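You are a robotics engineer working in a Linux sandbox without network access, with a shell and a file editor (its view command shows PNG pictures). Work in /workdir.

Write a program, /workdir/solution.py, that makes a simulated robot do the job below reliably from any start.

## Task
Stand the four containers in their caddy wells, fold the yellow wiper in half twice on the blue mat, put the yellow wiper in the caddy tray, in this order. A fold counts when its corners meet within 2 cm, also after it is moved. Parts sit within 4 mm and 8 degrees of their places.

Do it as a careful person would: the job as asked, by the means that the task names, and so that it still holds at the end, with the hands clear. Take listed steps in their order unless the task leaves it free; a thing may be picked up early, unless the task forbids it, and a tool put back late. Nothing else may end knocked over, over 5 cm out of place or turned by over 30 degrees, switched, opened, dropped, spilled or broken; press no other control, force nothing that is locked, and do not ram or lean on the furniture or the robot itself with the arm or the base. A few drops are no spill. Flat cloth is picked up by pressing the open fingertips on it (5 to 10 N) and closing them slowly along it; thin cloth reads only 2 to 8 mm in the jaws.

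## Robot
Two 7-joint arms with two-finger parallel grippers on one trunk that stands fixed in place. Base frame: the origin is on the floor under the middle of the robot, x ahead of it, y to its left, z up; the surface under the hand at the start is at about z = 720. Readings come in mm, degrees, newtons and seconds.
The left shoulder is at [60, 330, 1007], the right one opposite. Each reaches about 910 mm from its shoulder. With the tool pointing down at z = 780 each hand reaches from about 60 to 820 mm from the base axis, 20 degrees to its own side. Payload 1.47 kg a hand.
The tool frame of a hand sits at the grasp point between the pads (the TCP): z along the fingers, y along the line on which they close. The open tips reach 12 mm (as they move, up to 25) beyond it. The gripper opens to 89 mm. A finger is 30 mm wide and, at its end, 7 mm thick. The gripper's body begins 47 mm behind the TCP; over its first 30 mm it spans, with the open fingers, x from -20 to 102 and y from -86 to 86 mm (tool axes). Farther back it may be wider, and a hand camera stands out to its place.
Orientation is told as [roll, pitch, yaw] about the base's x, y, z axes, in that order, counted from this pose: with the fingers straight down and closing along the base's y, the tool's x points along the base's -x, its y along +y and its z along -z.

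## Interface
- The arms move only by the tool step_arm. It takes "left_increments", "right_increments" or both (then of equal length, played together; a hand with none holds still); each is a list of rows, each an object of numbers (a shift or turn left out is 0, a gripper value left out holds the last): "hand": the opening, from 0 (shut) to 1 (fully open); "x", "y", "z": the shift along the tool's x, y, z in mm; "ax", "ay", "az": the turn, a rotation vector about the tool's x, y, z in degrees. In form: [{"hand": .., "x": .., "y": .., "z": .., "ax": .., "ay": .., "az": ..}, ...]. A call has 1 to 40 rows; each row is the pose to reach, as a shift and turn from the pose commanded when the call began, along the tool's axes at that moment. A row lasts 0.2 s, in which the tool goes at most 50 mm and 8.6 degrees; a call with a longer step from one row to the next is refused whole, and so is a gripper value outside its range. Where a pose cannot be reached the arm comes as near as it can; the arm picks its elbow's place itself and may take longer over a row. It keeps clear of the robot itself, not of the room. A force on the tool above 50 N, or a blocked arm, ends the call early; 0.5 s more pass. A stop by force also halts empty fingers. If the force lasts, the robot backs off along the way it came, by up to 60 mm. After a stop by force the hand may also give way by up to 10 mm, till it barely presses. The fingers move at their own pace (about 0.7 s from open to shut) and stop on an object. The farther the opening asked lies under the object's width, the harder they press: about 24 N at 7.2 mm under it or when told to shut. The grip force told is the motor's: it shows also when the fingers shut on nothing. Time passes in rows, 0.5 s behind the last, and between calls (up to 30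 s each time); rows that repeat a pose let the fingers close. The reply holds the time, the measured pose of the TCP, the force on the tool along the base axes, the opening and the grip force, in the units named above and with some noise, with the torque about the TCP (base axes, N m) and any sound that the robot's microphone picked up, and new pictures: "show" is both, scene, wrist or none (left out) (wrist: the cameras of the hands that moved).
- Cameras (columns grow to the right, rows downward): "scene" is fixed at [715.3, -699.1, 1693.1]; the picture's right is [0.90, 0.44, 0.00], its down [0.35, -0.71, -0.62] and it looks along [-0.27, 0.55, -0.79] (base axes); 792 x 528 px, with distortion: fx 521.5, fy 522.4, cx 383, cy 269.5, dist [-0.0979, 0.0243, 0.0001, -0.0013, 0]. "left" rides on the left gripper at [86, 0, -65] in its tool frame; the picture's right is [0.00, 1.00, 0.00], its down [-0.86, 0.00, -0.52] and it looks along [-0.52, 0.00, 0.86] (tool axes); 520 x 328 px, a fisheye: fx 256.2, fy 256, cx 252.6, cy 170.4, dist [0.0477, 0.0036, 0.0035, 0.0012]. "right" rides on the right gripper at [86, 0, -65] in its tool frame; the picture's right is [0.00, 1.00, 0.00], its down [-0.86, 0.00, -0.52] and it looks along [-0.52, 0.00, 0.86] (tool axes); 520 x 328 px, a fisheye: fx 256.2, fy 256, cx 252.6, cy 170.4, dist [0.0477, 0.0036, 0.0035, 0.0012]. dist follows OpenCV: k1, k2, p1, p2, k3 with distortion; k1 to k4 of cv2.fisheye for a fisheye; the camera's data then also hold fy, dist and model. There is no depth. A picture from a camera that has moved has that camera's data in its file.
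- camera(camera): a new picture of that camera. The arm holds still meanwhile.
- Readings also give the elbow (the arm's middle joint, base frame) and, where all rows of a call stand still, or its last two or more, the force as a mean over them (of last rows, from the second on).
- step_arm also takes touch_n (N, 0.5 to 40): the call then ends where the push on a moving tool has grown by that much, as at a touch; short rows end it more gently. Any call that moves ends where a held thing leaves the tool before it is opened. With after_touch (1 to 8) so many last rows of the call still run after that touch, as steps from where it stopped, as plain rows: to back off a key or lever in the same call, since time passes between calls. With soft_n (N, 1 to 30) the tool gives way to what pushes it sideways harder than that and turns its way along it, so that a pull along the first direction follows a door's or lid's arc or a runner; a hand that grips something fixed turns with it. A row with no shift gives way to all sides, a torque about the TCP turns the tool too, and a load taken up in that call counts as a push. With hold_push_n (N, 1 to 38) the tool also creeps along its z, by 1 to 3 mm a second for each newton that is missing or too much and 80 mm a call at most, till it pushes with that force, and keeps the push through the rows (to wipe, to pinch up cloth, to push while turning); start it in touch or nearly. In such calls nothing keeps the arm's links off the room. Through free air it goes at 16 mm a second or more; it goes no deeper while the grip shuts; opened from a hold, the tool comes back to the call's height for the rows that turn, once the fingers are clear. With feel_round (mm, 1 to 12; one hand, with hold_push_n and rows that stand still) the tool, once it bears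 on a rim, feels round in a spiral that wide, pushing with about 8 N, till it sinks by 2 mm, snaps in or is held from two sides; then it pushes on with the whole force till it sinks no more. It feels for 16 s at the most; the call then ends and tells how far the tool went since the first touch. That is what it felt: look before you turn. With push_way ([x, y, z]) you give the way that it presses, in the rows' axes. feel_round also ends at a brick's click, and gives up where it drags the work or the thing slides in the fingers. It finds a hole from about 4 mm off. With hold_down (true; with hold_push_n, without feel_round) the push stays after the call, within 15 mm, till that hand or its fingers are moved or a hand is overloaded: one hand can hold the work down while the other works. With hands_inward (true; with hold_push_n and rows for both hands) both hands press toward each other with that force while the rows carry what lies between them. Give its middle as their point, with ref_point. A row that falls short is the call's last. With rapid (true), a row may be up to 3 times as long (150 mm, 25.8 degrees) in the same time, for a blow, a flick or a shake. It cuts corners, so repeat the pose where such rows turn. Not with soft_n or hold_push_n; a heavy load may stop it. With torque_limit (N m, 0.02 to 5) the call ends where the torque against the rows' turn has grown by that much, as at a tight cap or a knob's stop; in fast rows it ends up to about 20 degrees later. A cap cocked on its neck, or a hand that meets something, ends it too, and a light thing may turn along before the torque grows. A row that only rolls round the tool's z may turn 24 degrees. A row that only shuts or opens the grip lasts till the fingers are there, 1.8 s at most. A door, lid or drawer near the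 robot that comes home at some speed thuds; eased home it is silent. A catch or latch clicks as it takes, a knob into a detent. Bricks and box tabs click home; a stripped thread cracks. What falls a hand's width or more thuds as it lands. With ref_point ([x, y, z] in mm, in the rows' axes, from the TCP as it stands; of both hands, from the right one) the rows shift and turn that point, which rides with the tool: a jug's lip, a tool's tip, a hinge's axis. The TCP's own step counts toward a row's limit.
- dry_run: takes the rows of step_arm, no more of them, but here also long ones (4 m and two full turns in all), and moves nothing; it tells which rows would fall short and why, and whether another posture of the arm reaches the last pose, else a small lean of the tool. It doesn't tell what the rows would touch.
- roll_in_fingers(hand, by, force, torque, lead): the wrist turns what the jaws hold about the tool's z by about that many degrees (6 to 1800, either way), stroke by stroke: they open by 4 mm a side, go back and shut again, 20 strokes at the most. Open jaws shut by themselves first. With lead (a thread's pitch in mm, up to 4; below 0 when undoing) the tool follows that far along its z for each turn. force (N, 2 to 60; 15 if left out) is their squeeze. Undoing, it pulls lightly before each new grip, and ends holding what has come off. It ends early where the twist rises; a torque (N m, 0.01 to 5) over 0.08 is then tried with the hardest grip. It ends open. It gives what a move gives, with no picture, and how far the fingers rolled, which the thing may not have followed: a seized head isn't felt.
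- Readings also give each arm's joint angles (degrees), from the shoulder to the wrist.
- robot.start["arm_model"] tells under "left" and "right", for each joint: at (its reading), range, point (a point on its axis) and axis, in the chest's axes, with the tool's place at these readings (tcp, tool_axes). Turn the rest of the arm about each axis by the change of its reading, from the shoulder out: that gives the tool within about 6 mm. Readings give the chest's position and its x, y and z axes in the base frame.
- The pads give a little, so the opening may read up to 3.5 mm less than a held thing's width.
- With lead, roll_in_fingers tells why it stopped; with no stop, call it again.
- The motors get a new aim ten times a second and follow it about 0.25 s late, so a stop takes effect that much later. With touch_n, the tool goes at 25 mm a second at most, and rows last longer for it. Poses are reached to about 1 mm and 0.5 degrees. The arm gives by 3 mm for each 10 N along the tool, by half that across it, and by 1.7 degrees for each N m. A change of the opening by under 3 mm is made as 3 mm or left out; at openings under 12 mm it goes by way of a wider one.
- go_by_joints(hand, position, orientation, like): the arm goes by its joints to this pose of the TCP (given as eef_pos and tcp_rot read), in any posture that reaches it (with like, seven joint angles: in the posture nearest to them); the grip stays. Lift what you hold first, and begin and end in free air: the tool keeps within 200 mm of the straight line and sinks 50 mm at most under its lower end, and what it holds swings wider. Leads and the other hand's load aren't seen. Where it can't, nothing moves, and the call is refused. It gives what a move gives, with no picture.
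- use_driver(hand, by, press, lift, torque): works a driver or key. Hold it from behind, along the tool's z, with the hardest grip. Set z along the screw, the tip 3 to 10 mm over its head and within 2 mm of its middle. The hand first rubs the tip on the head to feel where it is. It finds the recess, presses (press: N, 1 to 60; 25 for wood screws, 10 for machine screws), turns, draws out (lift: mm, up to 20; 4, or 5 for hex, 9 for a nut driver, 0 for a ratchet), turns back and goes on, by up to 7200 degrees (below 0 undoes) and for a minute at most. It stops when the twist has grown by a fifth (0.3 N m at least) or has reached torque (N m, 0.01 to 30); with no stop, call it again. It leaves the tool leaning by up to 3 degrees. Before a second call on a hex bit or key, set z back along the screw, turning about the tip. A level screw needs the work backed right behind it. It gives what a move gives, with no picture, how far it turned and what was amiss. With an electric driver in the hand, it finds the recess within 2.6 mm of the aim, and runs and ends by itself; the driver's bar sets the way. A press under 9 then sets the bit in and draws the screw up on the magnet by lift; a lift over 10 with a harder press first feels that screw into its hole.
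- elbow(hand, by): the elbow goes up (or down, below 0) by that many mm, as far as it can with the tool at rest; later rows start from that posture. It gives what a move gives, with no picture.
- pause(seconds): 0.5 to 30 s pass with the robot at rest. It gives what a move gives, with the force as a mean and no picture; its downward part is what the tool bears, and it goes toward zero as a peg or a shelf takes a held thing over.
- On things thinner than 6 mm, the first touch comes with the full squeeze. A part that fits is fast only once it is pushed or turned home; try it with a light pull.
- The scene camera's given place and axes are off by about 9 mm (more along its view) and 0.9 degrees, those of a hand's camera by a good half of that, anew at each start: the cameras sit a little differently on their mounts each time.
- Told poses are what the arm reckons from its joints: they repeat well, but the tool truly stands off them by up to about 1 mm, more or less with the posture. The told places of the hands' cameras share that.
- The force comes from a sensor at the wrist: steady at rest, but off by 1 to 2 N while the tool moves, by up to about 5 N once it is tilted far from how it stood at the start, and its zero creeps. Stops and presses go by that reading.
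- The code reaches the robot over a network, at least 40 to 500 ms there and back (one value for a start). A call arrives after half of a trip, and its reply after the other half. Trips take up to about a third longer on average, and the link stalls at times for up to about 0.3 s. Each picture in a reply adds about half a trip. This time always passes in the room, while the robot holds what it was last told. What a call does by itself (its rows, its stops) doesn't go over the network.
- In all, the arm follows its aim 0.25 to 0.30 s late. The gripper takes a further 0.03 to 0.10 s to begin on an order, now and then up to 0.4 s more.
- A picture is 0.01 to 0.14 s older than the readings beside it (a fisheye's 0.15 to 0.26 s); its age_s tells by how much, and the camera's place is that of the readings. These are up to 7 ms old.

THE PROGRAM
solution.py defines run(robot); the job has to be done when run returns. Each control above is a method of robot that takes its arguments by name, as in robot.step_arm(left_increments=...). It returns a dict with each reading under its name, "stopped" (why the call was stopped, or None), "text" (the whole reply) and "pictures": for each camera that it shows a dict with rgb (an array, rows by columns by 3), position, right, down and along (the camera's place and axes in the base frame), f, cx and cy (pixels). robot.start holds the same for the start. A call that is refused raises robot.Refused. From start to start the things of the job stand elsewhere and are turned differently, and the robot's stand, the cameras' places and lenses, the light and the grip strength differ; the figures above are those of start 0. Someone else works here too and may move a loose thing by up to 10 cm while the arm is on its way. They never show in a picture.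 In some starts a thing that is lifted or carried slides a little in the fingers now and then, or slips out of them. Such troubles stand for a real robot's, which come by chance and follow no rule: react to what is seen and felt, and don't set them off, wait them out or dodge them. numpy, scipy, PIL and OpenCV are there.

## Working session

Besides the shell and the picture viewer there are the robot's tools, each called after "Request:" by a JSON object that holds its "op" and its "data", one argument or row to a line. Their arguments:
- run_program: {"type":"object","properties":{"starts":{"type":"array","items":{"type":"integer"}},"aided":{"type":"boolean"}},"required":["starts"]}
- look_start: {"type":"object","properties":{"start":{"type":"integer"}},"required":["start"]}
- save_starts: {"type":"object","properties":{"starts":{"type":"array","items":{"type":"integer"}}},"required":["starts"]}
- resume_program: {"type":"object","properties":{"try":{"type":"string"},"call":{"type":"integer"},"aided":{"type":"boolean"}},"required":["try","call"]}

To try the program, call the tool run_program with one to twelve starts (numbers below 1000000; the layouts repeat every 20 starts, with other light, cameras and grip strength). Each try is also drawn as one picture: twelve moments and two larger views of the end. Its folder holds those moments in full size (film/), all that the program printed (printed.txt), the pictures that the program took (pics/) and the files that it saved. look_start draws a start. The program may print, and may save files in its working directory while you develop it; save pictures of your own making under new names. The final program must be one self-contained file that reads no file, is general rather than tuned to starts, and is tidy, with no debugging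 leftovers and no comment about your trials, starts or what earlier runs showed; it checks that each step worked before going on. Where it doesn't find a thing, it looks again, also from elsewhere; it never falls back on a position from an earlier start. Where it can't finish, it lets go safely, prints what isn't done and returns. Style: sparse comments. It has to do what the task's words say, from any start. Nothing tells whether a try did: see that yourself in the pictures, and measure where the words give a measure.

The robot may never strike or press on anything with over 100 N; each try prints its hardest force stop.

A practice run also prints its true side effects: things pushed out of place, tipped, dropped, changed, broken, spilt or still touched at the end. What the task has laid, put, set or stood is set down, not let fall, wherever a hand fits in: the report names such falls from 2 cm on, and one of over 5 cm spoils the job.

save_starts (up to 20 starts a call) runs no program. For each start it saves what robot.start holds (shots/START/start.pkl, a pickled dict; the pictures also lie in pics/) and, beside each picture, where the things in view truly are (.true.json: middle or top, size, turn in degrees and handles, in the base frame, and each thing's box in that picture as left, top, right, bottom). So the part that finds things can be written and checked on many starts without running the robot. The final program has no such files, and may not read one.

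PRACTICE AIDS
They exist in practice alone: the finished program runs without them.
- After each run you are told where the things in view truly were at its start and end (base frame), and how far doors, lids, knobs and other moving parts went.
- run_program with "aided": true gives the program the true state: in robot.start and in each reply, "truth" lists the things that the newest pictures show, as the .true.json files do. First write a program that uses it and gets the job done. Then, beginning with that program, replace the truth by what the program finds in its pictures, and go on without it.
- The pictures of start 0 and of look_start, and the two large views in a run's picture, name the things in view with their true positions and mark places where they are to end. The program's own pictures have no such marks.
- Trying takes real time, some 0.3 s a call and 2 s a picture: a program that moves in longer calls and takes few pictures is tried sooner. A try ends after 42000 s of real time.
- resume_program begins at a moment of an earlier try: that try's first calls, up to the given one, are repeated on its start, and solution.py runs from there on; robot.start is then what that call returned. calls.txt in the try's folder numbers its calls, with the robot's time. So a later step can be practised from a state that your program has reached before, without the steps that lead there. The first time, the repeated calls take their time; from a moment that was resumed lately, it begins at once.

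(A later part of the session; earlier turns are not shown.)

```bash
cd /workdir; cat src/p1_base.py
```

```text
"""Stand four containers in their wells, fold the wiper twice and put it in the tray.

Lengths are in mm, angles in degrees, all in the base frame.
"""
import itertools
from collections import namedtuple
from contextlib import suppress

import cv2
import numpy as np
from scipy import ndimage
from scipy.optimize import least_squares
from scipy.spatial.transform import Rotation

HANDS = ("left", "right")
SIDE = {"left": 1, "right": -1}
OTHER = {"left": "right", "right": "left"}
SHOULDER = {"left": np.array([60.0, 330.0, 1007.0]), "right": np.array([60.0, -330.0, 1007.0])}
ARM_SPAN, WRIST_BACK, WRIST_SIDE = 649.0, 247.0, 76.0
CAMERA_MOUNT = np.array([86.0, 0.0, -65.0])
JAW_SPAN, FINGERTIP = 89.0, 24.0
MAT_Z, MAT_DEPTH = 720.0, 410.0
VIEW_PITCH = 19.0

# A tool pose: yaw 0 has the camera on the robot's side, pitch tips the fingers toward the camera, roll sideways.
Pose = namedtuple("Pose", "x y z yaw pitch roll", defaults=(0.0, 0.0))


class Trouble(Exception):
    """A step did not work and may be tried again."""


def heading(angle):
    return np.array([np.cos(np.radians(angle)), np.sin(np.radians(angle))])


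def bearing(v):
    return np.degrees(np.arctan2(v[1], v[0]))


def wrap(angle, period=360.0):
    return (angle + period / 2) % period - period / 2


def norm(v):
    return np.linalg.norm(v, axis=-1)


def unit(v):
    return v / max(norm(v), 1e-9)


def lift(xy, z):
    xy = np.asarray(xy, float)
    return np.concatenate([xy, np.broadcast_to(z, xy.shape[:-1])[..., None]], -1)


def tool_axes(yaw, pitch=0.0, roll=0.0):
    return Rotation.from_euler("xyz", [roll, pitch, yaw], degrees=True).as_matrix() @ np.diag([-1.0, 1.0, -1.0])


def turn_of(step):
    """At most how far the tool turns in a step from one pose to another."""
    return np.hypot(np.abs(step[..., 3]) + np.abs(step[..., 5]), step[..., 4])


def azimuth(hand, xy):
    return bearing(np.asarray(xy[:2]) - SHOULDER[hand][:2])


def wrist_turn(hand, pose):
    """Turn of the last joint from its middle, which has the camera pointing away from the shoulder."""
    return wrap(pose.yaw - azimuth(hand, pose) - 180)


def wound(hand, pose):
    """The pose, its yaw counted the way round that keeps the wrist off its stops."""
    return pose._replace(yaw=azimuth(hand, pose) + 180 + wrist_turn(hand, pose))


def arm_span(hand, pose):
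    """The distance from the shoulder to the wrist."""
    along = tool_axes(*pose[3:])[:, 2]
    q = np.array(pose[:3]) - WRIST_BACK * along - SHOULDER[hand]
    return np.hypot(q @ along, norm(q - (q @ along) * along) - WRIST_SIDE)


def reach_margin(hand, pose):
    return min(ARM_SPAN - arm_span(hand, pose), arm_span(hand, pose) - 170)


def reachable(hand, pose, margin=12.0, turn=155.0):
    return reach_margin(hand, pose) > margin and abs(wrist_turn(hand, pose)) < turn


def fingertips(pose):
    return pose[:3] + FINGERTIP * tool_axes(*pose[3:])[:, 2]


def tilted(pose, tilt):
    """The pose, tilted about the fingertips so that they point this way (degrees along x and y)."""
    axes = Rotation.from_rotvec([tilt[1], -tilt[0], 0], degrees=True).as_matrix() @ tool_axes(*pose[3:])
    roll, pitch, yaw = Rotation.from_matrix(axes * [-1, 1, -1]).as_euler("xyz", degrees=True)
    return Pose(*(fingertips(pose) - FINGERTIP * axes[:, 2]), pose.yaw + wrap(yaw - pose.yaw), pitch, roll)


def over_mat(xy, height, yaw):
    """The upright pose that has the fingertips this high over the mat."""
    return Pose(xy[0], xy[1], MAT_Z + FINGERTIP + height, yaw)


def within_reach(hand, pose, least_span=205.0):
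    """The pose, tilted as far as the arm needs to reach it."""
    for tilt in np.arange(0, 36, 1.0) * np.sign(arm_span(hand, pose) - ARM_SPAN / 2):
        found = tilted(pose, tilt * heading(azimuth(hand, pose)))
        if least_span < arm_span(hand, found) < ARM_SPAN - 15:
            break
    return found


def view_pose(xy, height, yaw, pitch=VIEW_PITCH):
    """The pose that puts the hand's camera this high over a point of the mat."""
    return Pose(*(lift(xy, MAT_Z + height) - tool_axes(yaw, pitch) @ CAMERA_MOUNT), yaw, pitch)


class View:
    """A fisheye picture with its camera; `mount` corrects the camera's told place and axes, `gain` its colour cast."""

    def __init__(self, picture, mount, gain):
        self.picture = picture
        self.rgb = (np.asarray(picture["rgb"]) * gain).astype(np.float32)
        self.remount(mount)

    def remount(self, mount):
        told = np.array([self.picture[k] for k in ("right", "down", "along")], float).T
        self.origin = np.array(self.picture["position"], float) + told @ mount[:3]
        self.axes = told @ Rotation.from_rotvec(mount[3:], degrees=True).as_matrix()

    def _radius(self, t):
        k, s = self.picture["dist"], t * t
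        return t * (1 + s * (k[0] + s * (k[1] + s * (k[2] + s * k[3]))))

    def project(self, points):
        c, q = self.picture, (np.asarray(points, float) - self.origin) @ self.axes
        r = np.maximum(np.hypot(q[..., 0], q[..., 1]), 1e-9)
        scale = self._radius(np.arctan2(r, q[..., 2])) / r
        return q[..., :2] * scale[..., None] * [c["f"], c["fy"]] + [c["cx"], c["cy"]]

    def rays(self, pixels):
        c = self.picture
        q = (np.asarray(pixels, float) - [c["cx"], c["cy"]]) / [c["f"], c["fy"]]
        r = np.maximum(norm(q), 1e-9)
        grid = np.linspace(0, 1.5, 600)
        t = np.interp(r, self._radius(grid), grid)
        return lift(q * (np.sin(t) / r)[..., None], np.cos(t)) @ self.axes.T

    def on_plane(self, pixels, z):
        d = self.rays(pixels)
        return self.origin[:2] + d[..., :2] * ((z - self.origin[2]) / np.minimum(d[..., 2], -1e-3))[..., None]

    def sees(self, points, border):
        uv = self.project(points)
        return np.all((uv > border) & (uv < np.array(self.rgb.shape[1::-1]) - border), -1)

    def sample(self, image, points):
        """The image's values at these points of the room, zero outside the picture."""
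        uv = self.project(points)
        count = uv.size // 2
        padded = np.zeros((-(-count // 512) * 512, 2), np.float32)
        padded[:count] = uv.reshape(-1, 2)
        out = cv2.remap(image, padded.reshape(-1, 512, 2), None, cv2.INTER_LINEAR)
        return out.reshape((-1,) + image.shape[2:])[:count].reshape(uv.shape[:-1] + image.shape[2:])


class Arms:
    """Straight moves in the base frame, for one hand or both."""

    def __init__(self, robot):
        self.robot = robot
        self.state = robot.start

    def read(self, hand, name):
        return np.array(self.state[f"{hand}_{name}"], float)

    def frame(self, hand):
        roll, pitch, yaw = self.read(hand, "tcp_rot")
        return self.read(hand, "eef_pos"), tool_axes(yaw, pitch, roll)

    def pose(self, hand):
        """The measured pose, its yaw counted the way that the wrist is wound."""
        position, (roll, pitch, yaw) = self.read(hand, "eef_pos"), self.read(hand, "tcp_rot")
        wound = azimuth(hand, position) + 180 + SIDE[hand] * self.read(hand, "joint angles")[6]
        return Pose(*position, wound + wrap(yaw - wound), pitch, roll)

    def width(self, hand):
        return float(self.read(hand, "grip_width"))

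    def rows(self, hand, poses, opening=None):
        position, axes = self.frame(hand)
        rows = []
        for pose in poses:
            shift = axes.T @ (np.array(pose[:3]) - position)
            turn = Rotation.from_matrix(axes.T @ tool_axes(*pose[3:])).as_rotvec(degrees=True)
            rows.append(dict(zip(("x", "y", "z", "ax", "ay", "az"), map(float, [*shift, *turn]))))
            if opening is not None:
                rows[-1]["hand"] = float(np.clip(opening / JAW_SPAN, 0, 1))
        return rows

    def send(self, rows, **options):
        try:
            self.state = self.robot.step_arm(**{f"{h}_increments": r for h, r in rows.items()}, **options)
        except self.robot.Refused as refusal:
            raise Trouble(f"a move was refused ({refusal})") from refusal
        short(self)  #D
        return self.state["stopped"]

    def play(self, tracks, opening=None, **options):
        """Pass through these poses, one a row, with rows put in where a step is too long."""
        paths = np.array([[self.pose(h), *track] for h, track in tracks.items()])
        paths[..., 3] = np.unwrap(paths[..., 3], period=360)
        steps = np.diff(paths, axis=1)
        parts = 1 + np.maximum(norm(steps[..., :3]) / 49.5, turn_of(steps) / 8.4).max(0).astype(int)
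        paths = paths[:, :1] + np.cumsum(np.repeat(steps / parts[:, None], parts, 1), 1)
        for first in range(0, paths.shape[1], 40):
            stopped = self.send({h: self.rows(h, p[first:first + 40], opening) for h, p in zip(tracks, paths)}, **options)
            if stopped:
                return stopped
        return None

    def move(self, goals, speed=200.0, opening=None, rest=0, **options):
        """Go straight to the goals."""
        legs, steps = {}, 1
        for hand, goal in goals.items():
            legs[hand] = start, end = np.array([self.pose(hand), wound(hand, goal)])
            steps = max(steps, norm(end[:3] - start[:3]) / (0.2 * speed), turn_of(end - start) / 8)
        shares = np.r_[np.linspace(0, 1, int(np.ceil(steps)) + 1)[1:], np.ones(rest)]
        return self.play({h: [Pose(*(a + (b - a) * s)) for s in shares] for h, (a, b) in legs.items()},
                         opening, **options)

    def go(self, goals, **options):
        stopped = self.move(goals, **options)
        short = [h for h, goal in goals.items() if norm(self.read(h, "eef_pos") - goal[:3]) > 8]
        if stopped or short:
            raise Trouble(f"a move ended early ({stopped or 'out of reach'})")

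    def rise(self, hands, z, **options):
        low = {h: self.pose(h)._replace(z=z) for h in hands if self.pose(h).z < z - 2}
        low = {h: pose if reach_margin(h, pose) > 8 else within_reach(h, pose) for h, pose in low.items()}
        if low:
            self.move(low, **options)

    def grip(self, hands, opening):
        return self.send({h: [{"hand": float(np.clip(opening / JAW_SPAN, 0, 1))}] for h in hands})

    def feel_down(self, hand, z, force=4.0, speed=12.0):
        """Lower the hand to z or to a touch; tells whether it touched."""
        return bool(self.move({hand: self.pose(hand)._replace(z=z)}, speed=speed, touch_n=force))

    def raise_elbows(self, hands=HANDS):
        """Straight moves let the elbows sink sideways, where they meet the trunk or the other arm."""
        for hand in hands:
            aside = (self.read(hand, "elbow") - SHOULDER[hand])[:2] @ heading(azimuth(hand, self.pose(hand)) + 90)
            if abs(aside) > 60:
                before = np.r_[self.pose(hand), self.state["t"]]  #D
                with suppress(self.robot.Refused):
                    self.state = self.robot.elbow(hand=hand, by=250)
                note("  elbow", hand, round(aside), round((self.read(hand, "elbow") - SHOULDER[hand])[:2] @ heading(azimuth(hand, self.pose(hand)) + 90)), np.r_[self.pose(hand), self.state["t"]] - before)  #D

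    def park(self, hands):
        """Bring the hands to their own sides, with the elbows up."""
        homes = {h: Pose(380.0, 550.0 if h == "left" else -480.0, 1020.0, 180.0) for h in hands}
        away = [h for h in hands if norm(self.read(h, "eef_pos") - homes[h][:3]) > 10]
        self.rise(away, 930.0)
        if away:
            self.move({h: homes[h] for h in away}, speed=240)
        for hand in away:
            if abs(self.read(hand, "joint angles")[2]) > 35 or norm(self.read(hand, "eef_pos") - homes[hand][:3]) > 10:
                like = [-SIDE[hand] * azimuth(hand, homes[hand]), -20, 0, 125, 0, 75, 0]
                with suppress(self.robot.Refused):
                    self.state = self.robot.go_by_joints(hand=hand, position=list(homes[hand][:3]),
                                                         orientation=[0, 0, 180], like=[float(a) for a in like])
```

```bash
cd /workdir; cat src/p2_vision.py
```

```text
# ---------------------------------------------------------------- seeing

MAT_COLOUR = np.array([100.0, 130.0, 166.0])
UP = np.array([0.0, 0.0, 1.0])

# bands and lid: (height, radius, colour) on the side and on top; well: its place from the tray's middle.
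Container = namedtuple("Container", "name radius height grasp bands lid well rim_radius")
VIAL = Container("lens fluid vial", 11.5, 88, 81, ((16, 11.5, "warm"), (42, 11.5, "white"), (79, 11, "orange")),
                 (88, 11, "orange"), (139.5, 20.0), 13.7)
SWABS = Container("swab canister", 16.5, 106, 86, ((25, 15.7, "white"), (48, 15.7, "white"), (98, 16.5, "green")),
                  (106, 16.3, "green"), (139.5, -95.8), 18.0)
DUSTER = Container("duster can", 20.5, 125, 92,
                   ((20, 20.5, "red"), (52, 20.5, "white"), (93, 20.5, "red"), (116, 17.5, "dark")),
                   (125, 17.5, "grey"), (139.5, -35.9), 22.9)
RINSE = Container("rinse bottle", 25.5, 140, 96, ((18, 25.5, "white"), (85, 25.5, "white"), (110, 12.6, "blue")),
                  (117, 12.6, "blue"), (139.5, 81.7), 28.1)
CONTAINERS = (VIAL, SWABS, DUSTER, RINSE)
WELL_TOP, TRAY_TOP, CADDY_FLOOR = 754.0, 741.3, 724.0
TRAY_HALF = np.array([101.4, 115.7])


def plane_grid(centre, half, step):
    """Points of a top view whose rows run along x and whose columns run along y."""
    hx, hy = np.broadcast_to(half, 2)
    xs, ys = np.arange(-hx, hx + 1e-6, step), np.arange(-hy, hy + 1e-6, step)
    return np.stack(np.meshgrid(xs, ys, indexing="ij"), -1) + centre


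def turned(points, angle):
    return np.asarray(points) @ np.array([heading(angle), heading(angle + 90)])


def peak_offsets(profiles, offsets):
    """Place and height of each profile's peak, between the samples."""
    best = np.clip(profiles.argmax(1), 1, len(offsets) - 2)
    a, b, c = (profiles[np.arange(len(best)), best + k] for k in (-1, 0, 1))
    shift = np.clip((a - c) / np.minimum(2 * (a - 2 * b + c), -1e-9), -1, 1)
    return offsets[best] + shift * (offsets[1] - offsets[0]), b


def blueness(view):
    r, b = view.rgb[..., 0], view.rgb[..., 2]
    return cv2.GaussianBlur((b - r) / (b + r + 20), (0, 0), 1.0)


def white_balance(view):
    """The gains that give the bluest wide area of a picture the mat's hue."""
    lit = (view.rgb.min(-1) > 40) & (view.rgb.max(-1) < 252)
    blue = blueness(view)[lit]
    gain = MAT_COLOUR / np.median(view.rgb[lit][blue > np.percentile(blue, 90) - 0.03], axis=0)
    return gain / gain[1]


def mat_colour(view):
    blue = blueness(view) > 0.17
    return np.median(view.rgb[blue], axis=0) if blue.sum() > 2000 else MAT_COLOUR


def colour_maps(view):
    """Which pixels have which colour, judged against the mat's own."""
    gain = MAT_COLOUR * [0.85, 0.96, 1.02] / mat_colour(view)
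    gain = gain.mean() * (gain / gain.mean()) ** 0.7
    hsv = cv2.cvtColor(cv2.GaussianBlur(view.rgb * gain / 255, (0, 0), 0.7).astype(np.float32), cv2.COLOR_RGB2HSV)
    hue, sat, value = wrap(hsv[..., 0] - 150) + 150, hsv[..., 1], hsv[..., 2]
    mat_hue = cv2.cvtColor((mat_colour(view) * gain / 255).astype(np.float32)[None, None], cv2.COLOR_RGB2HSV)[0, 0, 0]
    maps = {"red": (hue < 11) & (sat > 0.35),
            "orange": (hue > 9) & (hue < np.where(view.picture["rgb"][..., 0] > 250, 44, 37)) & (sat > 0.26) & (value > 0.25),
            "warm": (hue < 37) & (sat > 0.15) | (value < 0.25),
            "green": (hue > 95) & (hue < 175) & (sat > 0.27) & (value > 0.15),
            "blue": (hue < 255) & ((hue > 205) & (sat > 0.63) | (hue > mat_hue + 8) & (sat > 0.25)),
            "white": (sat < 0.33) & (value > 0.36),
            "grey": (sat < 0.3) & (value < 0.8),
            "dark": (sat < 0.45) & (value < 0.42),
            "yellow": (hue > 39) & (hue < 75) & (sat > 0.42) & (value > 0.15)}
    return {name: cv2.GaussianBlur(m.astype(np.float32), (0, 0), 1.0) for name, m in maps.items()}


def mat_edge_pixels(view, middle, turn, search):
    """Pixels on the mat's near and far edge, each with the sign of its side."""
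    colour = mat_colour(view)
    chroma = cv2.GaussianBlur((view.rgb[..., 2] - view.rgb[..., 0]) / (colour[2] - colour[0]), (0, 0), 0.8)
    offsets = np.arange(-search, search + 0.1, 0.5)
    pixels, sides = [np.zeros((0, 2))], [np.zeros(0)]
    for side in (-1, 1):
        out = side * heading(turn)
        line = [middle, 0] + out * MAT_DEPTH / 2 + np.arange(-800, 800, 8)[:, None] * heading(turn + 90)
        line = line[view.sees(lift(line, MAT_Z), 14) & (norm(line - view.origin[:2]) < 1.7 * (view.origin[2] - MAT_Z))]
        if not len(line):
            continue
        across = lift(line[:, None] + offsets[:, None] * out, MAT_Z)
        where, _ = peak_offsets(-ndimage.gaussian_filter1d(view.sample(chroma, across), 3, order=1), offsets)
        edge = line + where[:, None] * out
        inner, outer = (view.sample(chroma, lift(edge + d * out, MAT_Z)) for d in (-7, 7))
        good = (inner > 0.55) & (np.abs(outer) < 0.4 * inner) & (np.abs(where) < search - 1)
        pixels.append(view.project(lift(edge[good], MAT_Z)))
        sides.append(np.full(good.sum(), side))
    return np.concatenate(pixels), np.concatenate(sides)


def find_mat(views):
    """The x of the mat's middle, roughly."""
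    grid = plane_grid([550, 0], (450, 600), 3.0)
    steps = 0
    for view in views:
        blue = view.sample(np.where(blueness(view) > 0.15, 2, 1).astype(np.float32), lift(grid, MAT_Z))
        steps = steps + ((blue[4:] - blue[:-4]) * (blue[4:] * blue[:-4] > 0.9)).sum(1)
    span = int(round(MAT_DEPTH / 3))
    score = ndimage.gaussian_filter1d(steps[:-span] - steps[span:], 2)
    return grid[score.argmax() + 2, 0, 0] + MAT_DEPTH / 2


def caddy_rims(caddy):
    """Points on the rims of the wells and the tray, with their normals; caddy is the tray's x, y and turn."""
    ring, along = heading(np.arange(0, 360, 12)).T, np.linspace(-0.85, 0.85, 20)
    points = [lift(c.well + ring * c.rim_radius, WELL_TOP) for c in CONTAINERS]
    normals = [ring] * len(CONTAINERS)
    for out in heading(np.arange(0, 360, 90)).T:
        points.append(lift((out + along[:, None] * out[::-1]) * TRAY_HALF, TRAY_TOP))
        normals.append(np.tile(out, (len(along), 1)))
    points = np.concatenate(points)
    return lift(turned(points[:, :2], caddy[2]) + caddy[:2], points[:, 2]), turned(np.concatenate(normals), caddy[2])


def rim_pixels(view, caddy, search):
    """Which of the rim points show as a bright line nearby, and at which pixels."""
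    points, normals = caddy_rims(caddy)
    offsets = np.arange(-search - 3, search + 3.1, 0.25)
    across = points[:, None] + offsets[:, None] * lift(normals, 0)[:, None]
    profiles = view.sample(np.log(view.rgb[..., 0] + 5), across)
    ridge = -ndimage.gaussian_filter1d(profiles, 5, order=2)
    where, strength = peak_offsets(ridge[:, 10:-10], offsets[10:-10])
    found = points + where[:, None] * lift(normals, 0)
    good = ((strength > 0.001) & (np.abs(where) < search) & view.sees(points, 8)
            & (np.abs(view.sample(blueness(view), found)) < 0.16) & (profiles.min(1) > 3.3))
    return good, view.project(found)


def rim_errors(view, caddy, good, pixels):
    points, normals = caddy_rims(caddy)
    return ((view.on_plane(pixels, points[:, 2]) - points[:, :2]) * normals).sum(1)[good]


def fit_caddy(view, caddy, slack=1.2):
    """The caddy's pose near a guess, and the share of its rims that lie within the slack of where that pose has them."""
    for search in (slack + 2.8, slack + 1.3):
        good, pixels = rim_pixels(view, caddy, search)
        start = np.array(caddy, float)
        caddy = least_squares(lambda p: np.r_[(p - start) / 10, rim_errors(view, p, good, pixels)], start,
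                              loss="soft_l1", f_scale=0.5).x
    return caddy, np.sum(np.abs(rim_errors(view, caddy, good, pixels)) < slack) / len(good)


def find_caddy(view, centre, half, slack=1.2):
    """Search for the rims around a plain tray; gives the best pose and its share of rims."""
    grid, size = plane_grid(centre, np.add(half, 190), 2.0), 95
    grey = np.log(view.rgb[..., 1] + 5)
    ridges = []
    for z in (WELL_TOP, TRAY_TOP):
        top = view.sample(grey, lift(grid, z))
        ridge = np.clip(top - cv2.medianBlur(top, 5), 0, 0.1)
        ridges.append(cv2.GaussianBlur(ridge * (view.sample(blueness(view), lift(grid, z)) < 0.16), (0, 0), 1.0))
    speckle = ndimage.uniform_filter(ridges[1], 70)[size:-size, size:-size]
    guesses = []
    for turn in np.arange(-30, 31, 2.5):
        points, _ = caddy_rims(np.array([0, 0, turn]))
        score = -len(points) * speckle
        for ridge, z in zip(ridges, (WELL_TOP, TRAY_TOP)):
            pattern = np.zeros((2 * size + 1,) * 2, np.float32)
            cells = np.clip(np.round(points[points[:, 2] == z, :2] / 2).astype(int) + size, 0, 2 * size)
            pattern[cells[:, 0], cells[:, 1]] = 1
            score = score + cv2.matchTemplate(ridge, pattern, cv2.TM_CCORR)
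        i, j = np.unravel_index(score.argmax(), score.shape)
        guesses.append((score.max(), *grid[i + size, j + size], turn))
    return max((fit_caddy(view, np.array(g[1:]), slack) for g in sorted(guesses)[-3:]), key=lambda fit: fit[1])


def calibrate(views, middle, caddy):
    """Fit both camera mounts so that the mat's edges and the caddy's rims agree in all views."""
    guess = np.r_[np.zeros(12), middle, 0.0, caddy]
    spread = np.tile([4.0, 4.0, 5.0, 0.5, 0.5, 0.5], 2)
    mount = {"left": slice(0, 6), "right": slice(6, 12)}
    for search, rim_search in ((22, 0), (9, 0), (5, 4), (5, 2.5)):
        edges = [(v, h, *mat_edge_pixels(v, guess[12], guess[13], search)) for h in HANDS for v in views[h]]
        if rim_search == 4:
            guess[14:] = find_caddy(views["right"][0], guess[14:16], 20, 2.0)[0]
        rims = [(v, *rim_pixels(v, guess[14:], rim_search)) for v in views["right"] if rim_search]

        def errors(p):
            parts = [p[:12] / spread, (p[14:] - caddy) / 50]
            for view, hand, pixels, sides in edges:
                view.remount(p[mount[hand]])
                points = view.on_plane(pixels, MAT_Z)
                weight = 250 / norm(lift(points, MAT_Z) - view.origin)
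                parts.append(((points - [p[12], 0]) @ heading(p[13]) - sides * MAT_DEPTH / 2) * weight)
            return np.concatenate(parts + [rim_errors(v, p[14:], good, uv) for v, good, uv in rims])

        guess = least_squares(errors, guess, loss="soft_l1", f_scale=0.7).x
        left_over = errors(guess)[15:]
    if len(left_over) < 300 or np.median(np.abs(left_over)) > 1.0 or fit_caddy(views["right"][0], guess[14:])[1] < 0.35:
        raise Trouble("the mat's edges and the caddy's rims are not clear")
    return {h: guess[mount[h]] for h in HANDS}, guess[12], guess[14:]


def facing(view, feet, axis):
    """For containers on these feet: unit vectors across the axis, toward the camera and sideways, and the distance."""
    toward = view.origin - feet
    toward = toward - (toward @ axis)[:, None] * axis
    distance = np.maximum(norm(toward), 1e-3)
    toward = toward / distance[:, None]
    return toward[:, None], np.cross(axis, toward)[:, None], distance[:, None]


def colour_score(view, maps, container, feet, axis=UP):
    """How well the colours at each place are those of the container, from 0 to 1."""
    toward, sideways, distance = facing(view, feet, axis)
    around = np.radians([-45.0, 0.0, 45.0])[:, None]
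    total = weight = 0
    for height, radius, colour in container.bands:
        points = (feet[:, None] + (height + 5 * around) * axis
                  + radius * (np.cos(around) * toward + np.sin(around) * sideways))
        open_to_view = np.clip((distance[:, 0] - radius) / (0.25 * norm(view.origin - points[:, 1])), 0.05, 1)
        share = open_to_view * (1 if colour in ("white", "warm", "dark") else 2)
        total, weight = total + share * view.sample(maps[colour], points).mean(1), weight + share
    if axis[2] > 0.5:
        height, radius, colour = container.lid
        around = np.radians([0.0, 90.0, 180.0, 270.0])[:, None]
        points = feet[:, None] + height * axis + 0.7 * radius * (np.cos(around) * toward + np.sin(around) * sideways)
        share = 0.5 if colour == "grey" else 1.2
        total, weight = total + share * view.sample(maps[colour], points).mean(1), weight + share
    return total / weight


def outline_score(view, container, feet, axis=UP):
    """How sharply the picture changes across the outline that the container would have at each place."""
    toward, sideways, distance = facing(view, feet, axis)
    gap = 1.2 * norm(view.origin - feet.mean(0) - 60 * axis) / view.picture["f"]
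    points, steps = [], []
    radius = container.bands[0][1]
    cosine = np.clip(radius / distance, 0, 1)[..., None]
    for side, height in itertools.product((-1, 1), np.linspace(8, 0.62 * container.height, 12)):
        out = cosine * toward + side * np.sqrt(1 - cosine ** 2) * sideways
        points.append(feet[:, None] + height * axis + radius * out)
        steps.append(out * gap)
    around = np.radians(np.arange(0, 360, 15))[:, None]
    out = np.cos(around) * toward + np.sin(around) * sideways
    points.append(feet[:, None] + container.lid[0] * axis + container.lid[1] * out)
    steps.append(out * gap)
    points, steps = np.concatenate(points, 1), np.concatenate(steps, 1)
    image = cv2.GaussianBlur(np.log(view.rgb + 15), (0, 0), 0.8)
    change = norm(view.sample(image, points + steps) - view.sample(image, points - steps))
    return np.sqrt(change * view.sees(points, 4)).mean(1)


def best_point(grid, score):
    i, j = np.unravel_index(score.argmax(), score.shape)
    return np.array([peak_offsets(score[None, :, j], grid[:, j, 0])[0][0],
                     peak_offsets(score[None, i, :], grid[i, :, 1])[0][0]])


def find_upright(views, container, centre, half, z=MAT_Z):
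    """Where the container stands, and how well its colours fit in the best view."""
    maps = [colour_maps(v) for v in views]
    grid = plane_grid(centre, half, 4.0)
    feet = lift(grid, z).reshape(-1, 3)
    score = sum(colour_score(v, m, container, feet) ** 3 for v, m in zip(views, maps))
    spot = best_point(grid, ndimage.gaussian_filter(score.reshape(grid.shape[:2]), 0.8))
    for half, step in ((8, 1.0), (1.5, 0.5)):
        grid = plane_grid(spot, half, step)
        feet = lift(grid, z).reshape(-1, 3)
        fits = [colour_score(v, m, container, feet) for v, m in zip(views, maps)]
        score = sum(outline_score(v, container, feet) * (fit.max() > 0.5) + 0.15 * fit for v, fit in zip(views, fits))
        spot = best_point(grid, score.reshape(grid.shape[:2]))
    return spot, max(colour_score(v, m, container, lift([spot], z))[0] for v, m in zip(views, maps))


def find_lying(views, container, centre, half, z=MAT_Z):
    """The middle and heading (foot to top) of a container that lies on its side, and how well its colours fit."""
    maps = [colour_maps(v) for v in views]

    def search(grid, angles, outline, pivot=0.0):
        best = (-1.0,)
        for angle in angles:
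            axis, middles = lift(heading(angle), 0), grid.reshape(-1, 2) - pivot * heading(angle)
            feet = lift(middles, z + container.radius) - axis * container.height / 2
            fits = [colour_score(v, m, container, feet, axis) for v, m in zip(views, maps)]
            score = sum(fit ** 3 + (2 * outline_score(v, container, feet, axis) if outline else 0)
                        for v, fit in zip(views, fits))
            k = score.argmax()
            best = max(best, (score[k], *middles[k], angle, max(fit[k] for fit in fits)))
        return np.array(best[1:3]), best[3], best[4]

    middle, angle, _ = search(plane_grid(centre, half, 8.0), np.arange(0, 360, 12), False)
    # Anything pale beside the cap has the colour of a white body, so the outline decides which way it points.
    cap = container.bands[-1][0] - container.height / 2
    middle, angle, _ = search(plane_grid(middle + cap * heading(angle), 45, 3.0), np.arange(0, 360, 6), True, cap)
    middle, angle, _ = search(plane_grid(middle, 12, 2.0), angle + np.arange(-6, 7, 2), True)
    if container is VIAL:
        # Its glass has the hue of its cap, but is darker.
        ends = lift(middle + np.outer([-34, 34], heading(angle)), z + container.radius)
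        foot, top = views[0].sample(cv2.GaussianBlur(views[0].rgb[..., 0] - views[0].rgb[..., 2], (0, 0), 2), ends)
        angle = (angle + 180 * (foot > top)) % 360
    return search(plane_grid(middle, 8, 1.0), angle + np.arange(-2, 2.1), True)


# ---------------------------------------------------------------- seeing the wiper

CLOTH = 296.0
Corner = namedtuple("Corner", "tip legs quality")


def is_cloth(view, points, palest):
    """A mask of the points of a grid at which the wiper's yellow shows."""
    r, g, b = cv2.split(view.sample(view.rgb, points))
    warm = np.minimum(r, g)
    mask = ((warm - b) / (warm + b + 20) > palest) & (g > 0.68 * r)
    return cv2.morphologyEx(mask.astype(np.uint8), cv2.MORPH_OPEN, np.ones((3, 3), np.uint8))


class Outline:
    """The wiper's outline on the mat, as points 1 mm apart that run counterclockwise."""

    def __init__(self, view, centre, near_edge, z=MAT_Z + 2, palest=0.2):
        grid = plane_grid(centre, (260, 420), 1.0)
        mask = is_cloth(view, lift(grid, z), palest) & (grid[..., 0] > near_edge - 25)
        contours = cv2.findContours(mask, cv2.RETR_EXTERNAL, cv2.CHAIN_APPROX_NONE)[0]
        contour = max(contours, key=cv2.contourArea, default=None)
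        if contour is None or cv2.contourArea(contour) < 1500:
            raise Trouble("the wiper is not in view")
        self.origin = grid[0, 0]
        self.shade = cv2.GaussianBlur(np.log(view.sample(view.rgb[..., :2].min(-1), lift(grid, z)) + 10), (0, 0), 1.5)
        self.mask = cv2.drawContours(np.zeros_like(mask), [contour], 0, 1, -1)
        self.middle, self.depth = grid[self.mask > 0].mean(0), ndimage.distance_transform_edt(self.mask)
        line = ndimage.gaussian_filter1d(contour[:, 0, ::-1].astype(float), 1.5, axis=0, mode="wrap") + self.origin
        if cv2.contourArea(line.astype(np.float32), True) < 0:
            line = line[::-1]
        length = np.r_[0, np.cumsum(norm(np.diff(line, axis=0)))]
        self.points = np.stack([np.interp(np.arange(length[-1]), length, c) for c in line.T], -1)
        self.view, self.z = view, z

    def shown(self, points, border):
        return self.view.sees(lift(points, self.z), border)

    def at(self, image, points):
        return ndimage.map_coordinates(image, np.moveaxis(points - self.origin, -1, 0), order=1)

    def corners(self):
        """Tips of the outline, rated by how much they look like a bare corner of the cloth."""
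        points, count = self.points, len(self.points)
        ahead, behind = np.roll(points, -22, 0) - points, np.roll(points, 22, 0) - points
        opening = (bearing(behind.T) - bearing(ahead.T)) % 360
        found = []
        for i in np.flatnonzero((opening == ndimage.minimum_filter1d(opening, 31, mode="wrap")) & (opening < 135)):
            legs, anchors, bent = [], [], 0
            for way in (1, -1):
                leg = points[(i + way * np.arange(6, 36)) % count]
                _, spread, axes = np.linalg.svd(leg - leg.mean(0), full_matrices=False)
                legs.append(axes[0] * np.sign(axes[0] @ (leg[-1] - leg[0])))
                anchors.append(leg.mean(0))
                bent = max(bent, spread[1] / np.sqrt(len(leg)))
            legs = np.array(legs)
            angle = (bearing(legs[1]) - bearing(legs[0])) % 360
            if not 25 < angle < 150:
                continue
            tip = anchors[0] + legs[0] * np.linalg.solve((legs * [[1], [-1]]).T, anchors[1] - anchors[0])[0]
            blunt = norm(tip - points[i])
            patch = self.at(self.shade, tip + plane_grid([22, 22], 16, 2.0) @ legs)
            flaws = np.array([(angle - 90) / 22, bent / 1.2, max(blunt - 2.5, 0) / 4, patch.std() / 0.12])
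            found.append(Corner(tip if blunt < 8 else points[i], legs, 1 / (1 + flaws @ flaws)))
        return sorted(found, key=lambda corner: -corner.quality)

    def tips(self, direction):
        """The outermost tips on either side, of corners that point this way."""
        return self.points[(self.points @ heading(direction + np.array([-30, 30]))).argmax(0)]

    def is_plain(self, tip, direction):
        """Whether the cloth near a tip is free of the shadow and the bulges that a corner turned in under it makes."""
        inside = plane_grid([36, 36], 18, 2.0).reshape(-1, 2)
        inside = tip + turned(inside[inside.sum(1) < 88], direction + 135)
        shade = self.at(self.shade, np.vstack([inside[0], inside[self.shown(inside, 9)]]))
        ahead, behind = np.roll(self.points, -10, 0) - self.points, self.points - np.roll(self.points, 10, 0)
        bends, left = wrap(bearing(ahead.T) - bearing(behind.T)), (self.points - tip) @ heading(direction + 90) > 0
        near = (np.abs(norm(self.points - tip) - 55) < 31) & self.shown(self.points, 22)
        waves = sum(np.ptp(np.r_[0, bends[near & side]]) for side in (left, ~left))
        note("  PLAIN", np.ptp(shade), waves)  #D
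        return np.ptp(shade) < 0.24 and waves < 50

    def rectangle(self):
        """The middle, turn (within 45 degrees) and size of the rectangle that the outline's straight parts lie on."""
        points = self.points
        normals = bearing((np.roll(points, -8, 0) - np.roll(points, 8, 0)).T) - 90
        turn = np.degrees(np.angle(np.exp(4j * np.radians(normals)).sum())) / 4
        for width in (6.0, 3.0, 2.0):
            weights = np.exp(-(wrap(normals - turn, 90) / width) ** 2) + 1e-9
            turn += np.average(wrap(normals - turn, 90), weights=weights)
        local = turned(points - self.middle, -turn)
        middle = self.middle + turned((np.percentile(local, 8, 0) + np.percentile(local, 92, 0)) / 2, turn)
        reach = np.array([np.median(self.extent(middle, turn + a, np.linspace(-50, 50, 11))) for a in (0, 90, 180, 270)])
        note("  rect", middle, turn, reach[:2] + reach[2:])  #D
        return middle + turned((reach[:2] - reach[2:]) / 2, turn), turn, reach[:2] + reach[2:]

    def extent(self, start, direction, offsets):
        """How far the wiper reaches in a direction, along lines at these offsets to its left."""
        steps = np.arange(0, 330, 0.5)
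        lines = start + np.asarray(offsets)[:, None, None] * heading(direction + 90) + steps[:, None] * heading(direction)
        inside = self.at(self.mask.astype(np.float32), lines) > 0.5
        return np.where(inside.any(1), steps[-1] - steps[inside[:, ::-1].argmax(1)], 0)
```

```bash
cd /workdir; sed -n 1,290p src/p3_bench.py
```

```text
# ---------------------------------------------------------------- the bench

TRAVEL_Z = 900.0
CONTAINER_TRIES = 12
# The levels at which a container's foot may be carried.
OVER_MAT, OVER_WELLS = MAT_Z + np.array([18, 62, 160]), WELL_TOP + np.array([34, 142])


def hand_boxes(opening, load=None):
    """The hand and its load as boxes in the tool frame (lower and upper corners, y mirrored)."""
    gap = opening / 2
    boxes = [[(-15, gap, -12), (15, gap + 12, 25)], [(-17, gap, -47), (17, gap + 34, -12)],
             [(-20, 0, -150), (20, 86, -47)], [(20, 0, -110), (102, 35, -47)], [(-55, 0, -260), (50, 50, -58)]]
    if load:
        boxes.append([(-0.85 * load.radius, 0, -20), (0.85 * load.radius, load.radius, load.grasp)])
    return np.array(boxes, float)


def container_points(container, foot, axis=UP):
    """Points all over a container."""
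    side = unit(np.cross(axis, [0.0, 1.0, 0.0] if axis[2] > 0.5 else UP))
    ring = heading(np.arange(0, 360, 36)).T @ np.array([side, np.cross(axis, side)])
    body = 90 if container is RINSE else container.height
    rings = [(h, container.radius) for h in np.linspace(10, body, 5)] + [(container.height, 2.0), container.lid[:2]]
    return np.concatenate([foot + h * axis + r * ring for h, r in rings])


class Bench:
    """What is known of the work place, and the looks that tell it."""

    def __init__(self, robot):
        self.robot = robot
        self.arms = Arms(robot)
        self.mounts = {h: np.zeros(6) for h in HANDS}
        self.gains = {h: np.ones(3) for h in HANDS}
        self.middle = self.ends = None
        self.caddy = None
        self.standing = {}
        self.lying = {}
        self.seated = set()
        self.heap = np.zeros((0, 2))

    def look(self, hand):
        reply = self.robot.camera(camera=hand)
        keep(hand, reply, self.mounts[hand])  #D
        return View(reply["pictures"][hand], self.mounts[hand], self.gains[hand])

    def look_from(self, poses, rise=True):
        if rise:
            self.arms.rise(poses, TRAVEL_Z)
        self.arms.move(poses, rest=2, opening=JAW_SPAN, speed=240)
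        return {hand: self.look(hand) for hand in poses}

    def well(self, container):
        return self.caddy[:2] + turned(container.well, self.caddy[2])

    def survey(self, shift):
        """Calibrate the hand cameras and find the mat, the caddy and the things on the mat."""
        self.arms.park(HANDS)
        middle = 470 + shift
        for _ in range(2):
            over = middle
            first = self.look_from({h: view_pose([over + 50, 320 * SIDE[h]], 380, 180) for h in HANDS})
            self.gains = {h: white_balance(View(v.picture, self.mounts[h], 1.0)) for h, v in first.items()}
            first = {h: View(v.picture, self.mounts[h], self.gains[h]) for h, v in first.items()}
            middle = find_mat(first.values())
            if abs(middle - over) < 55:
                break
        caddy, share = find_caddy(first["right"], [middle - 40, -320], (120, 220), 2.8)
        if share < 0.45:
            raise Trouble("the caddy was not found")
        views = {h: [first[h]] for h in HANDS}
        for yaw in (90, 270):
            side = heading(yaw)
            seen = self.look_from({"left": view_pose([middle - 20, 300] - 40 * side, 340, yaw),
                                   "right": view_pose(caddy[:2] + [70, 0] - 25 * side, 260, yaw, 15)})
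            for hand in HANDS:
                views[hand].append(seen[hand])
        self.mounts, self.middle, self.caddy = calibrate(views, middle, caddy)
        note("survey", {h: g.round(2).tolist() for h, g in self.gains.items()}, self.mounts, self.middle, self.caddy)  #D
        self.note_containers(views["left"] + views["right"][:1], CONTAINERS, [self.middle, 250], (215, 450))
        self.note_mat([views["left"][0], views["right"][0]])

    def check_caddy(self, view):
        """Follow the caddy if it has been moved; tells whether it shows."""
        caddy, share = near = fit_caddy(view, self.caddy)
        note("  caddy", caddy - self.caddy, share)  #D
        if share < 0.25:
            caddy, share = find_caddy(view, self.caddy[:2], 130)
        if share >= 0.3 and norm(caddy[:2] - self.caddy[:2]) + 2.5 * abs(caddy[2] - self.caddy[2]) > 2:
            self.caddy = caddy
        return share >= 0.3 or near[1] > 0.11

    def look_at_caddy(self, spot=(0, 10), yaw=270):
        view = self.look_from({"right": view_pose(self.caddy[:2] + turned(spot, self.caddy[2]), 370, yaw, 15)})["right"]
        self.check_caddy(view)
        return view

    def note_containers(self, views, containers, centre, half, least=0.6):
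        found = []
        for container in containers:
            spot, fit = find_upright(views, container, centre, half)
            note("  see", container.name, spot, round(fit, 2), off(container, spot))  #D
            if fit > least:
                self.standing[container] = spot
                self.lying.pop(container, None)
                found.append(container)
        return found

    def note_lying(self, view, container, centre, half, least=0.75):
        middle, angle, fit = find_lying([view], container, centre, half)
        note("  lying?", container.name, middle, angle, round(fit, 2), off(container, middle))  #D
        if fit > least:
            self.lying[container] = middle, angle
        return fit > least

    def note_mat(self, views):
        """Where the mat ends, and where the wiper covers it."""
        grid = plane_grid([self.middle, 0], (204, 900), 12.0)
        blue = np.any([v.sample(blueness(v), lift(grid, MAT_Z)) > 0.12 for v in views], 0)
        self.ends = np.percentile(grid[0, blue.mean(0) >= blue.mean(), 1], [0, 100])
        covered = sum(v.sample(colour_maps(v)["yellow"], lift(grid, MAT_Z + 15)) for v in views) > 0.6
        self.heap = grid[ndimage.binary_opening(covered, np.ones((2, 2))) & self.on_mat(grid, 0)]

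    def obstacles(self, but=None):
        """Points on everything that stands on the mat."""
        found = [lift(self.heap, MAT_Z + 53), caddy_rims(self.caddy)[0]]
        found += [container_points(c, lift(spot, MAT_Z)) for c, spot in self.standing.items() if c is not but]
        found += [container_points(c, lift(self.well(c), CADDY_FLOOR)) for c in self.seated if c is not but]
        for container, (middle, angle) in self.lying.items():
            if container is not but:
                foot = lift(middle - heading(angle) * container.height / 2, self.ground(middle) + container.radius)
                found.append(container_points(container, foot, lift(heading(angle), 0)))
        return np.concatenate(found)

    def in_tray(self, spot, margin=0.0):
        return np.all(np.abs(turned(spot - self.caddy[:2], -self.caddy[2])) < TRAY_HALF - margin, -1)

    def ground(self, spot):
        return CADDY_FLOOR if self.in_tray(spot) else MAT_Z

    def clearance(self, poses, opening, obstacles, load=None):
        """The gap that the hand keeps at each pose; a gap along the tool counts threefold."""
        poses = np.array(poses, float)
        axes = Rotation.from_euler("xyz", poses[:, :2:-1], degrees=True).as_matrix() * [-1, 1, -1]
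        near = obstacles[norm(obstacles[:, None, :2] - poses[::4, :2]).min(1) < 260]
        local = (near - poses[:, None, :3]) @ axes
        local[..., 1] = np.abs(local[..., 1])
        least = np.full(len(poses), 100.0)
        for low, high in hand_boxes(opening, load):
            least = np.minimum(least, norm((local - np.clip(local, low, high)) * [1, 1, 3]).min(1, initial=100))
            corners = np.array(list(itertools.product((low[0], high[0]), (-high[1], high[1]), (low[2], high[2]))))
            corners = corners @ axes.transpose(0, 2, 1) + poses[:, None, :3]
            least = np.minimum(least, (self.far_limit(corners[..., 2]) - corners[..., 0]).min(1))
        return least

    def far_limit(self, z):
        """What stands behind the mat leans away from it."""
        return self.middle + MAT_DEPTH / 2 + 8 + 0.33 * (z - MAT_Z)

    def on_mat(self, spot, margin):
        return np.all(np.abs(spot - [self.middle, self.ends.mean()]) + margin < [MAT_DEPTH / 2, np.ptp(self.ends) / 2 - 20], -1)


class Containers:
    """Stands the containers in their wells; what only the left hand reaches is first set down for the right."""

    def __init__(self, bench):
        self.bench, self.arms = bench, bench.arms
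        self.gripped, self.slid = None, 0
        self.tries = dict.fromkeys(CONTAINERS, 0)
        self.lost = {c for c in CONTAINERS if c not in bench.standing}

    @staticmethod
    def opening(container):
        return min(2 * container.radius + 24, JAW_SPAN)

    def best_grasp(self, hand, container, spot, prefer):
        """The pose and clearance of the best grasp at a spot, or None where the hand does not reach."""
        poses = [Pose(*spot, MAT_Z + container.grasp, yaw) for yaw in np.arange(0, 360, 10.0)]
        poses = [p for p in poses if reachable(hand, p, turn=140) and reachable(hand, p._replace(z=TRAVEL_Z))]
        if not poses:
            return None
        gaps = self.bench.clearance(poses, self.opening(container), self.bench.obstacles(container))
        best = np.argmax(np.minimum(gaps, 22) - 0.02 * np.abs(wrap(np.array([p.yaw for p in poses]) - prefer)))
        return poses[best], gaps[best]

    def choose_hand(self, container):
        """The right hand where it has a good grasp, else the hand with the better one."""
        spot = self.bench.standing[container]
        grasps = {h: self.best_grasp(h, container, spot, 270 if h == "right" else 180) for h in HANDS}
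        options = [(min(g[1], 10) + (h == "right"), h) for h, g in grasps.items() if g]
        return max(options, default=(-100, "left"))

    def urgency(self, container):
        """Those that can be grasped come first, and of them the ones that stand in the way of the others."""
        ease = 5.5
        if container in self.bench.standing:
            ease = min(self.choose_hand(container)[0], 6) - self.bench.standing[container][1] / 2000
        return ease - self.tries[container] // 2

    def view_of(self, spot, yaw):
        """A view from beside a spot, by a hand that gets there."""
        options = [(h, view_pose(spot - 80 * heading(a), 330, a)) for a in (yaw, 180, 240, 120) for h in HANDS]
        hand, pose = max(options, key=lambda o: min(reach_margin(*o), 30, 150 - abs(wrist_turn(*o))) + 5 * (o[1].yaw == yaw)
                         + SIDE[o[0]] * spot[1] / 1000)
        self.arms.park([OTHER[hand]])
        return self.bench.look_from({hand: within_reach(hand, pose)})[hand]

    def search(self, container):
        """Look for a container from more and more places, and from nearer by at whatever resembles it."""
        bench = self.bench
        last = bench.standing.pop(container, bench.lying.pop(container, [(0, 300)])[0])
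        yaws = np.roll([180, 250, 110], self.tries[container] // 2)
        for yaw, y in itertools.product(yaws, sorted((300, 60, -300, 500, -150), key=lambda y: abs(y - last[1]))):
            view = self.view_of(np.array([bench.middle - 40, y]), yaw)
            if self.is_seated(view, container):
                bench.seated.add(container)
                return
            first = find_upright([view], container, [bench.middle + 30, y], (250, 400))
            spot, fit = max(first, find_lying([view], container, [bench.middle + 30, y], (240, 330))[::2], key=lambda f: f[1])
            if fit > 0.5:
                nearer = self.view_of(spot, 235 if yaw == 180 else 180)
                foot, fit = find_upright([nearer], container, spot, 110)
                views_agree = fit + first[1] > 1.35 and norm(foot - first[0]) < 12
                if (not views_agree and bench.note_lying(nearer, container, spot, 110, max(0.75, fit + 0.1))
                        or bench.note_containers([view, nearer], [container], spot, 130)):
                    return
        raise Trouble(f"the {container.name} was not found")

    def is_seated(self, view, container):
        well = self.bench.well(container)
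        spot, fit = find_upright([view], container._replace(bands=container.bands[1:]), well, 12, CADDY_FLOOR)
        note("  seated?", container.name, spot - well, round(fit, 2))  #D
        return fit > 0.6 and norm(spot - well) < 9

    def aim(self, hand, container):
        """Bring the open hand over the container, looking again on the way; gives the grasp."""
        bench, arms = self.bench, self.arms
        arms.park([OTHER[hand]])
        arms.rise([hand], TRAVEL_Z)
        for _ in range(4):
            known = bench.standing[container]
            prefer = (270 if hand == "right" else 180) + (0, -60, 40, -110)[self.tries[container] % 4]
            plan = self.best_grasp(hand, container, known, prefer)
            if not plan:
                break
            grasp = plan[0]
            arms.rise([hand], TRAVEL_Z)
            arms.go({hand: grasp._replace(z=TRAVEL_Z)}, opening=JAW_SPAN, rest=2, speed=240)
            view = bench.look(hand)
            for other, spot in list(bench.standing.items()):
                if other is not container and norm(spot - known) < 220:
                    bench.note_containers([view], [other], spot, 110, least=0.85)
            spot, fit = find_upright([view], container, known, 120)
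            note("  over", container.name, spot, round(fit, 2), off(container, spot))  #D
            if fit < (0.35 if norm(spot - known) < 8 else 0.6):
                break
            bench.standing[container] = spot
            if norm(spot - known) > 12:
                continue
            grasp = grasp._replace(x=spot[0], y=spot[1])
            gap = bench.clearance([grasp], self.opening(container), bench.obstacles(container))[0]
            if gap < min(4, plan[1] - 3):
                continue
            arms.go({hand: grasp._replace(z=MAT_Z + container.height + 30)}, opening=self.opening(container), rest=2)
            near = bench.look(hand)
            spot, fit = find_upright([near], container, grasp[:2], 16)
            note("  near", container.name, spot, round(fit, 2), off(container, spot), "yaw", grasp.yaw, "gap", gap)  #D
            if norm(spot - grasp[:2]) < (8 if fit > 0.6 else 4) and fit > 0.35:
                bench.standing[container] = spot
                return grasp._replace(x=spot[0], y=spot[1])
        raise Trouble(f"the {container.name} is not where it was seen")

    def holds(self, hand, container):
        return abs(self.arms.width(hand) - 2 * container.radius + 2) < 4.5

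    def bands(self, hand, container):
        """The colours down the near side of the held container, 1 mm apart."""
        position, axes = self.arms.frame(hand)
        ring = container.radius * heading(np.arange(-30, 31, 10)).T
        depths = np.arange(container.height) + container.grasp - container.height
        view = self.bench.look(hand)
        return np.log(view.sample(view.rgb, position + np.array([lift(ring, d) for d in depths]) @ axes.T).mean(1) + 15)

    def sag(self, hand, container):
        """How far the container has slid down in the fingers since they took it."""
        now, count = self.bands(hand, container), container.height - 50
```

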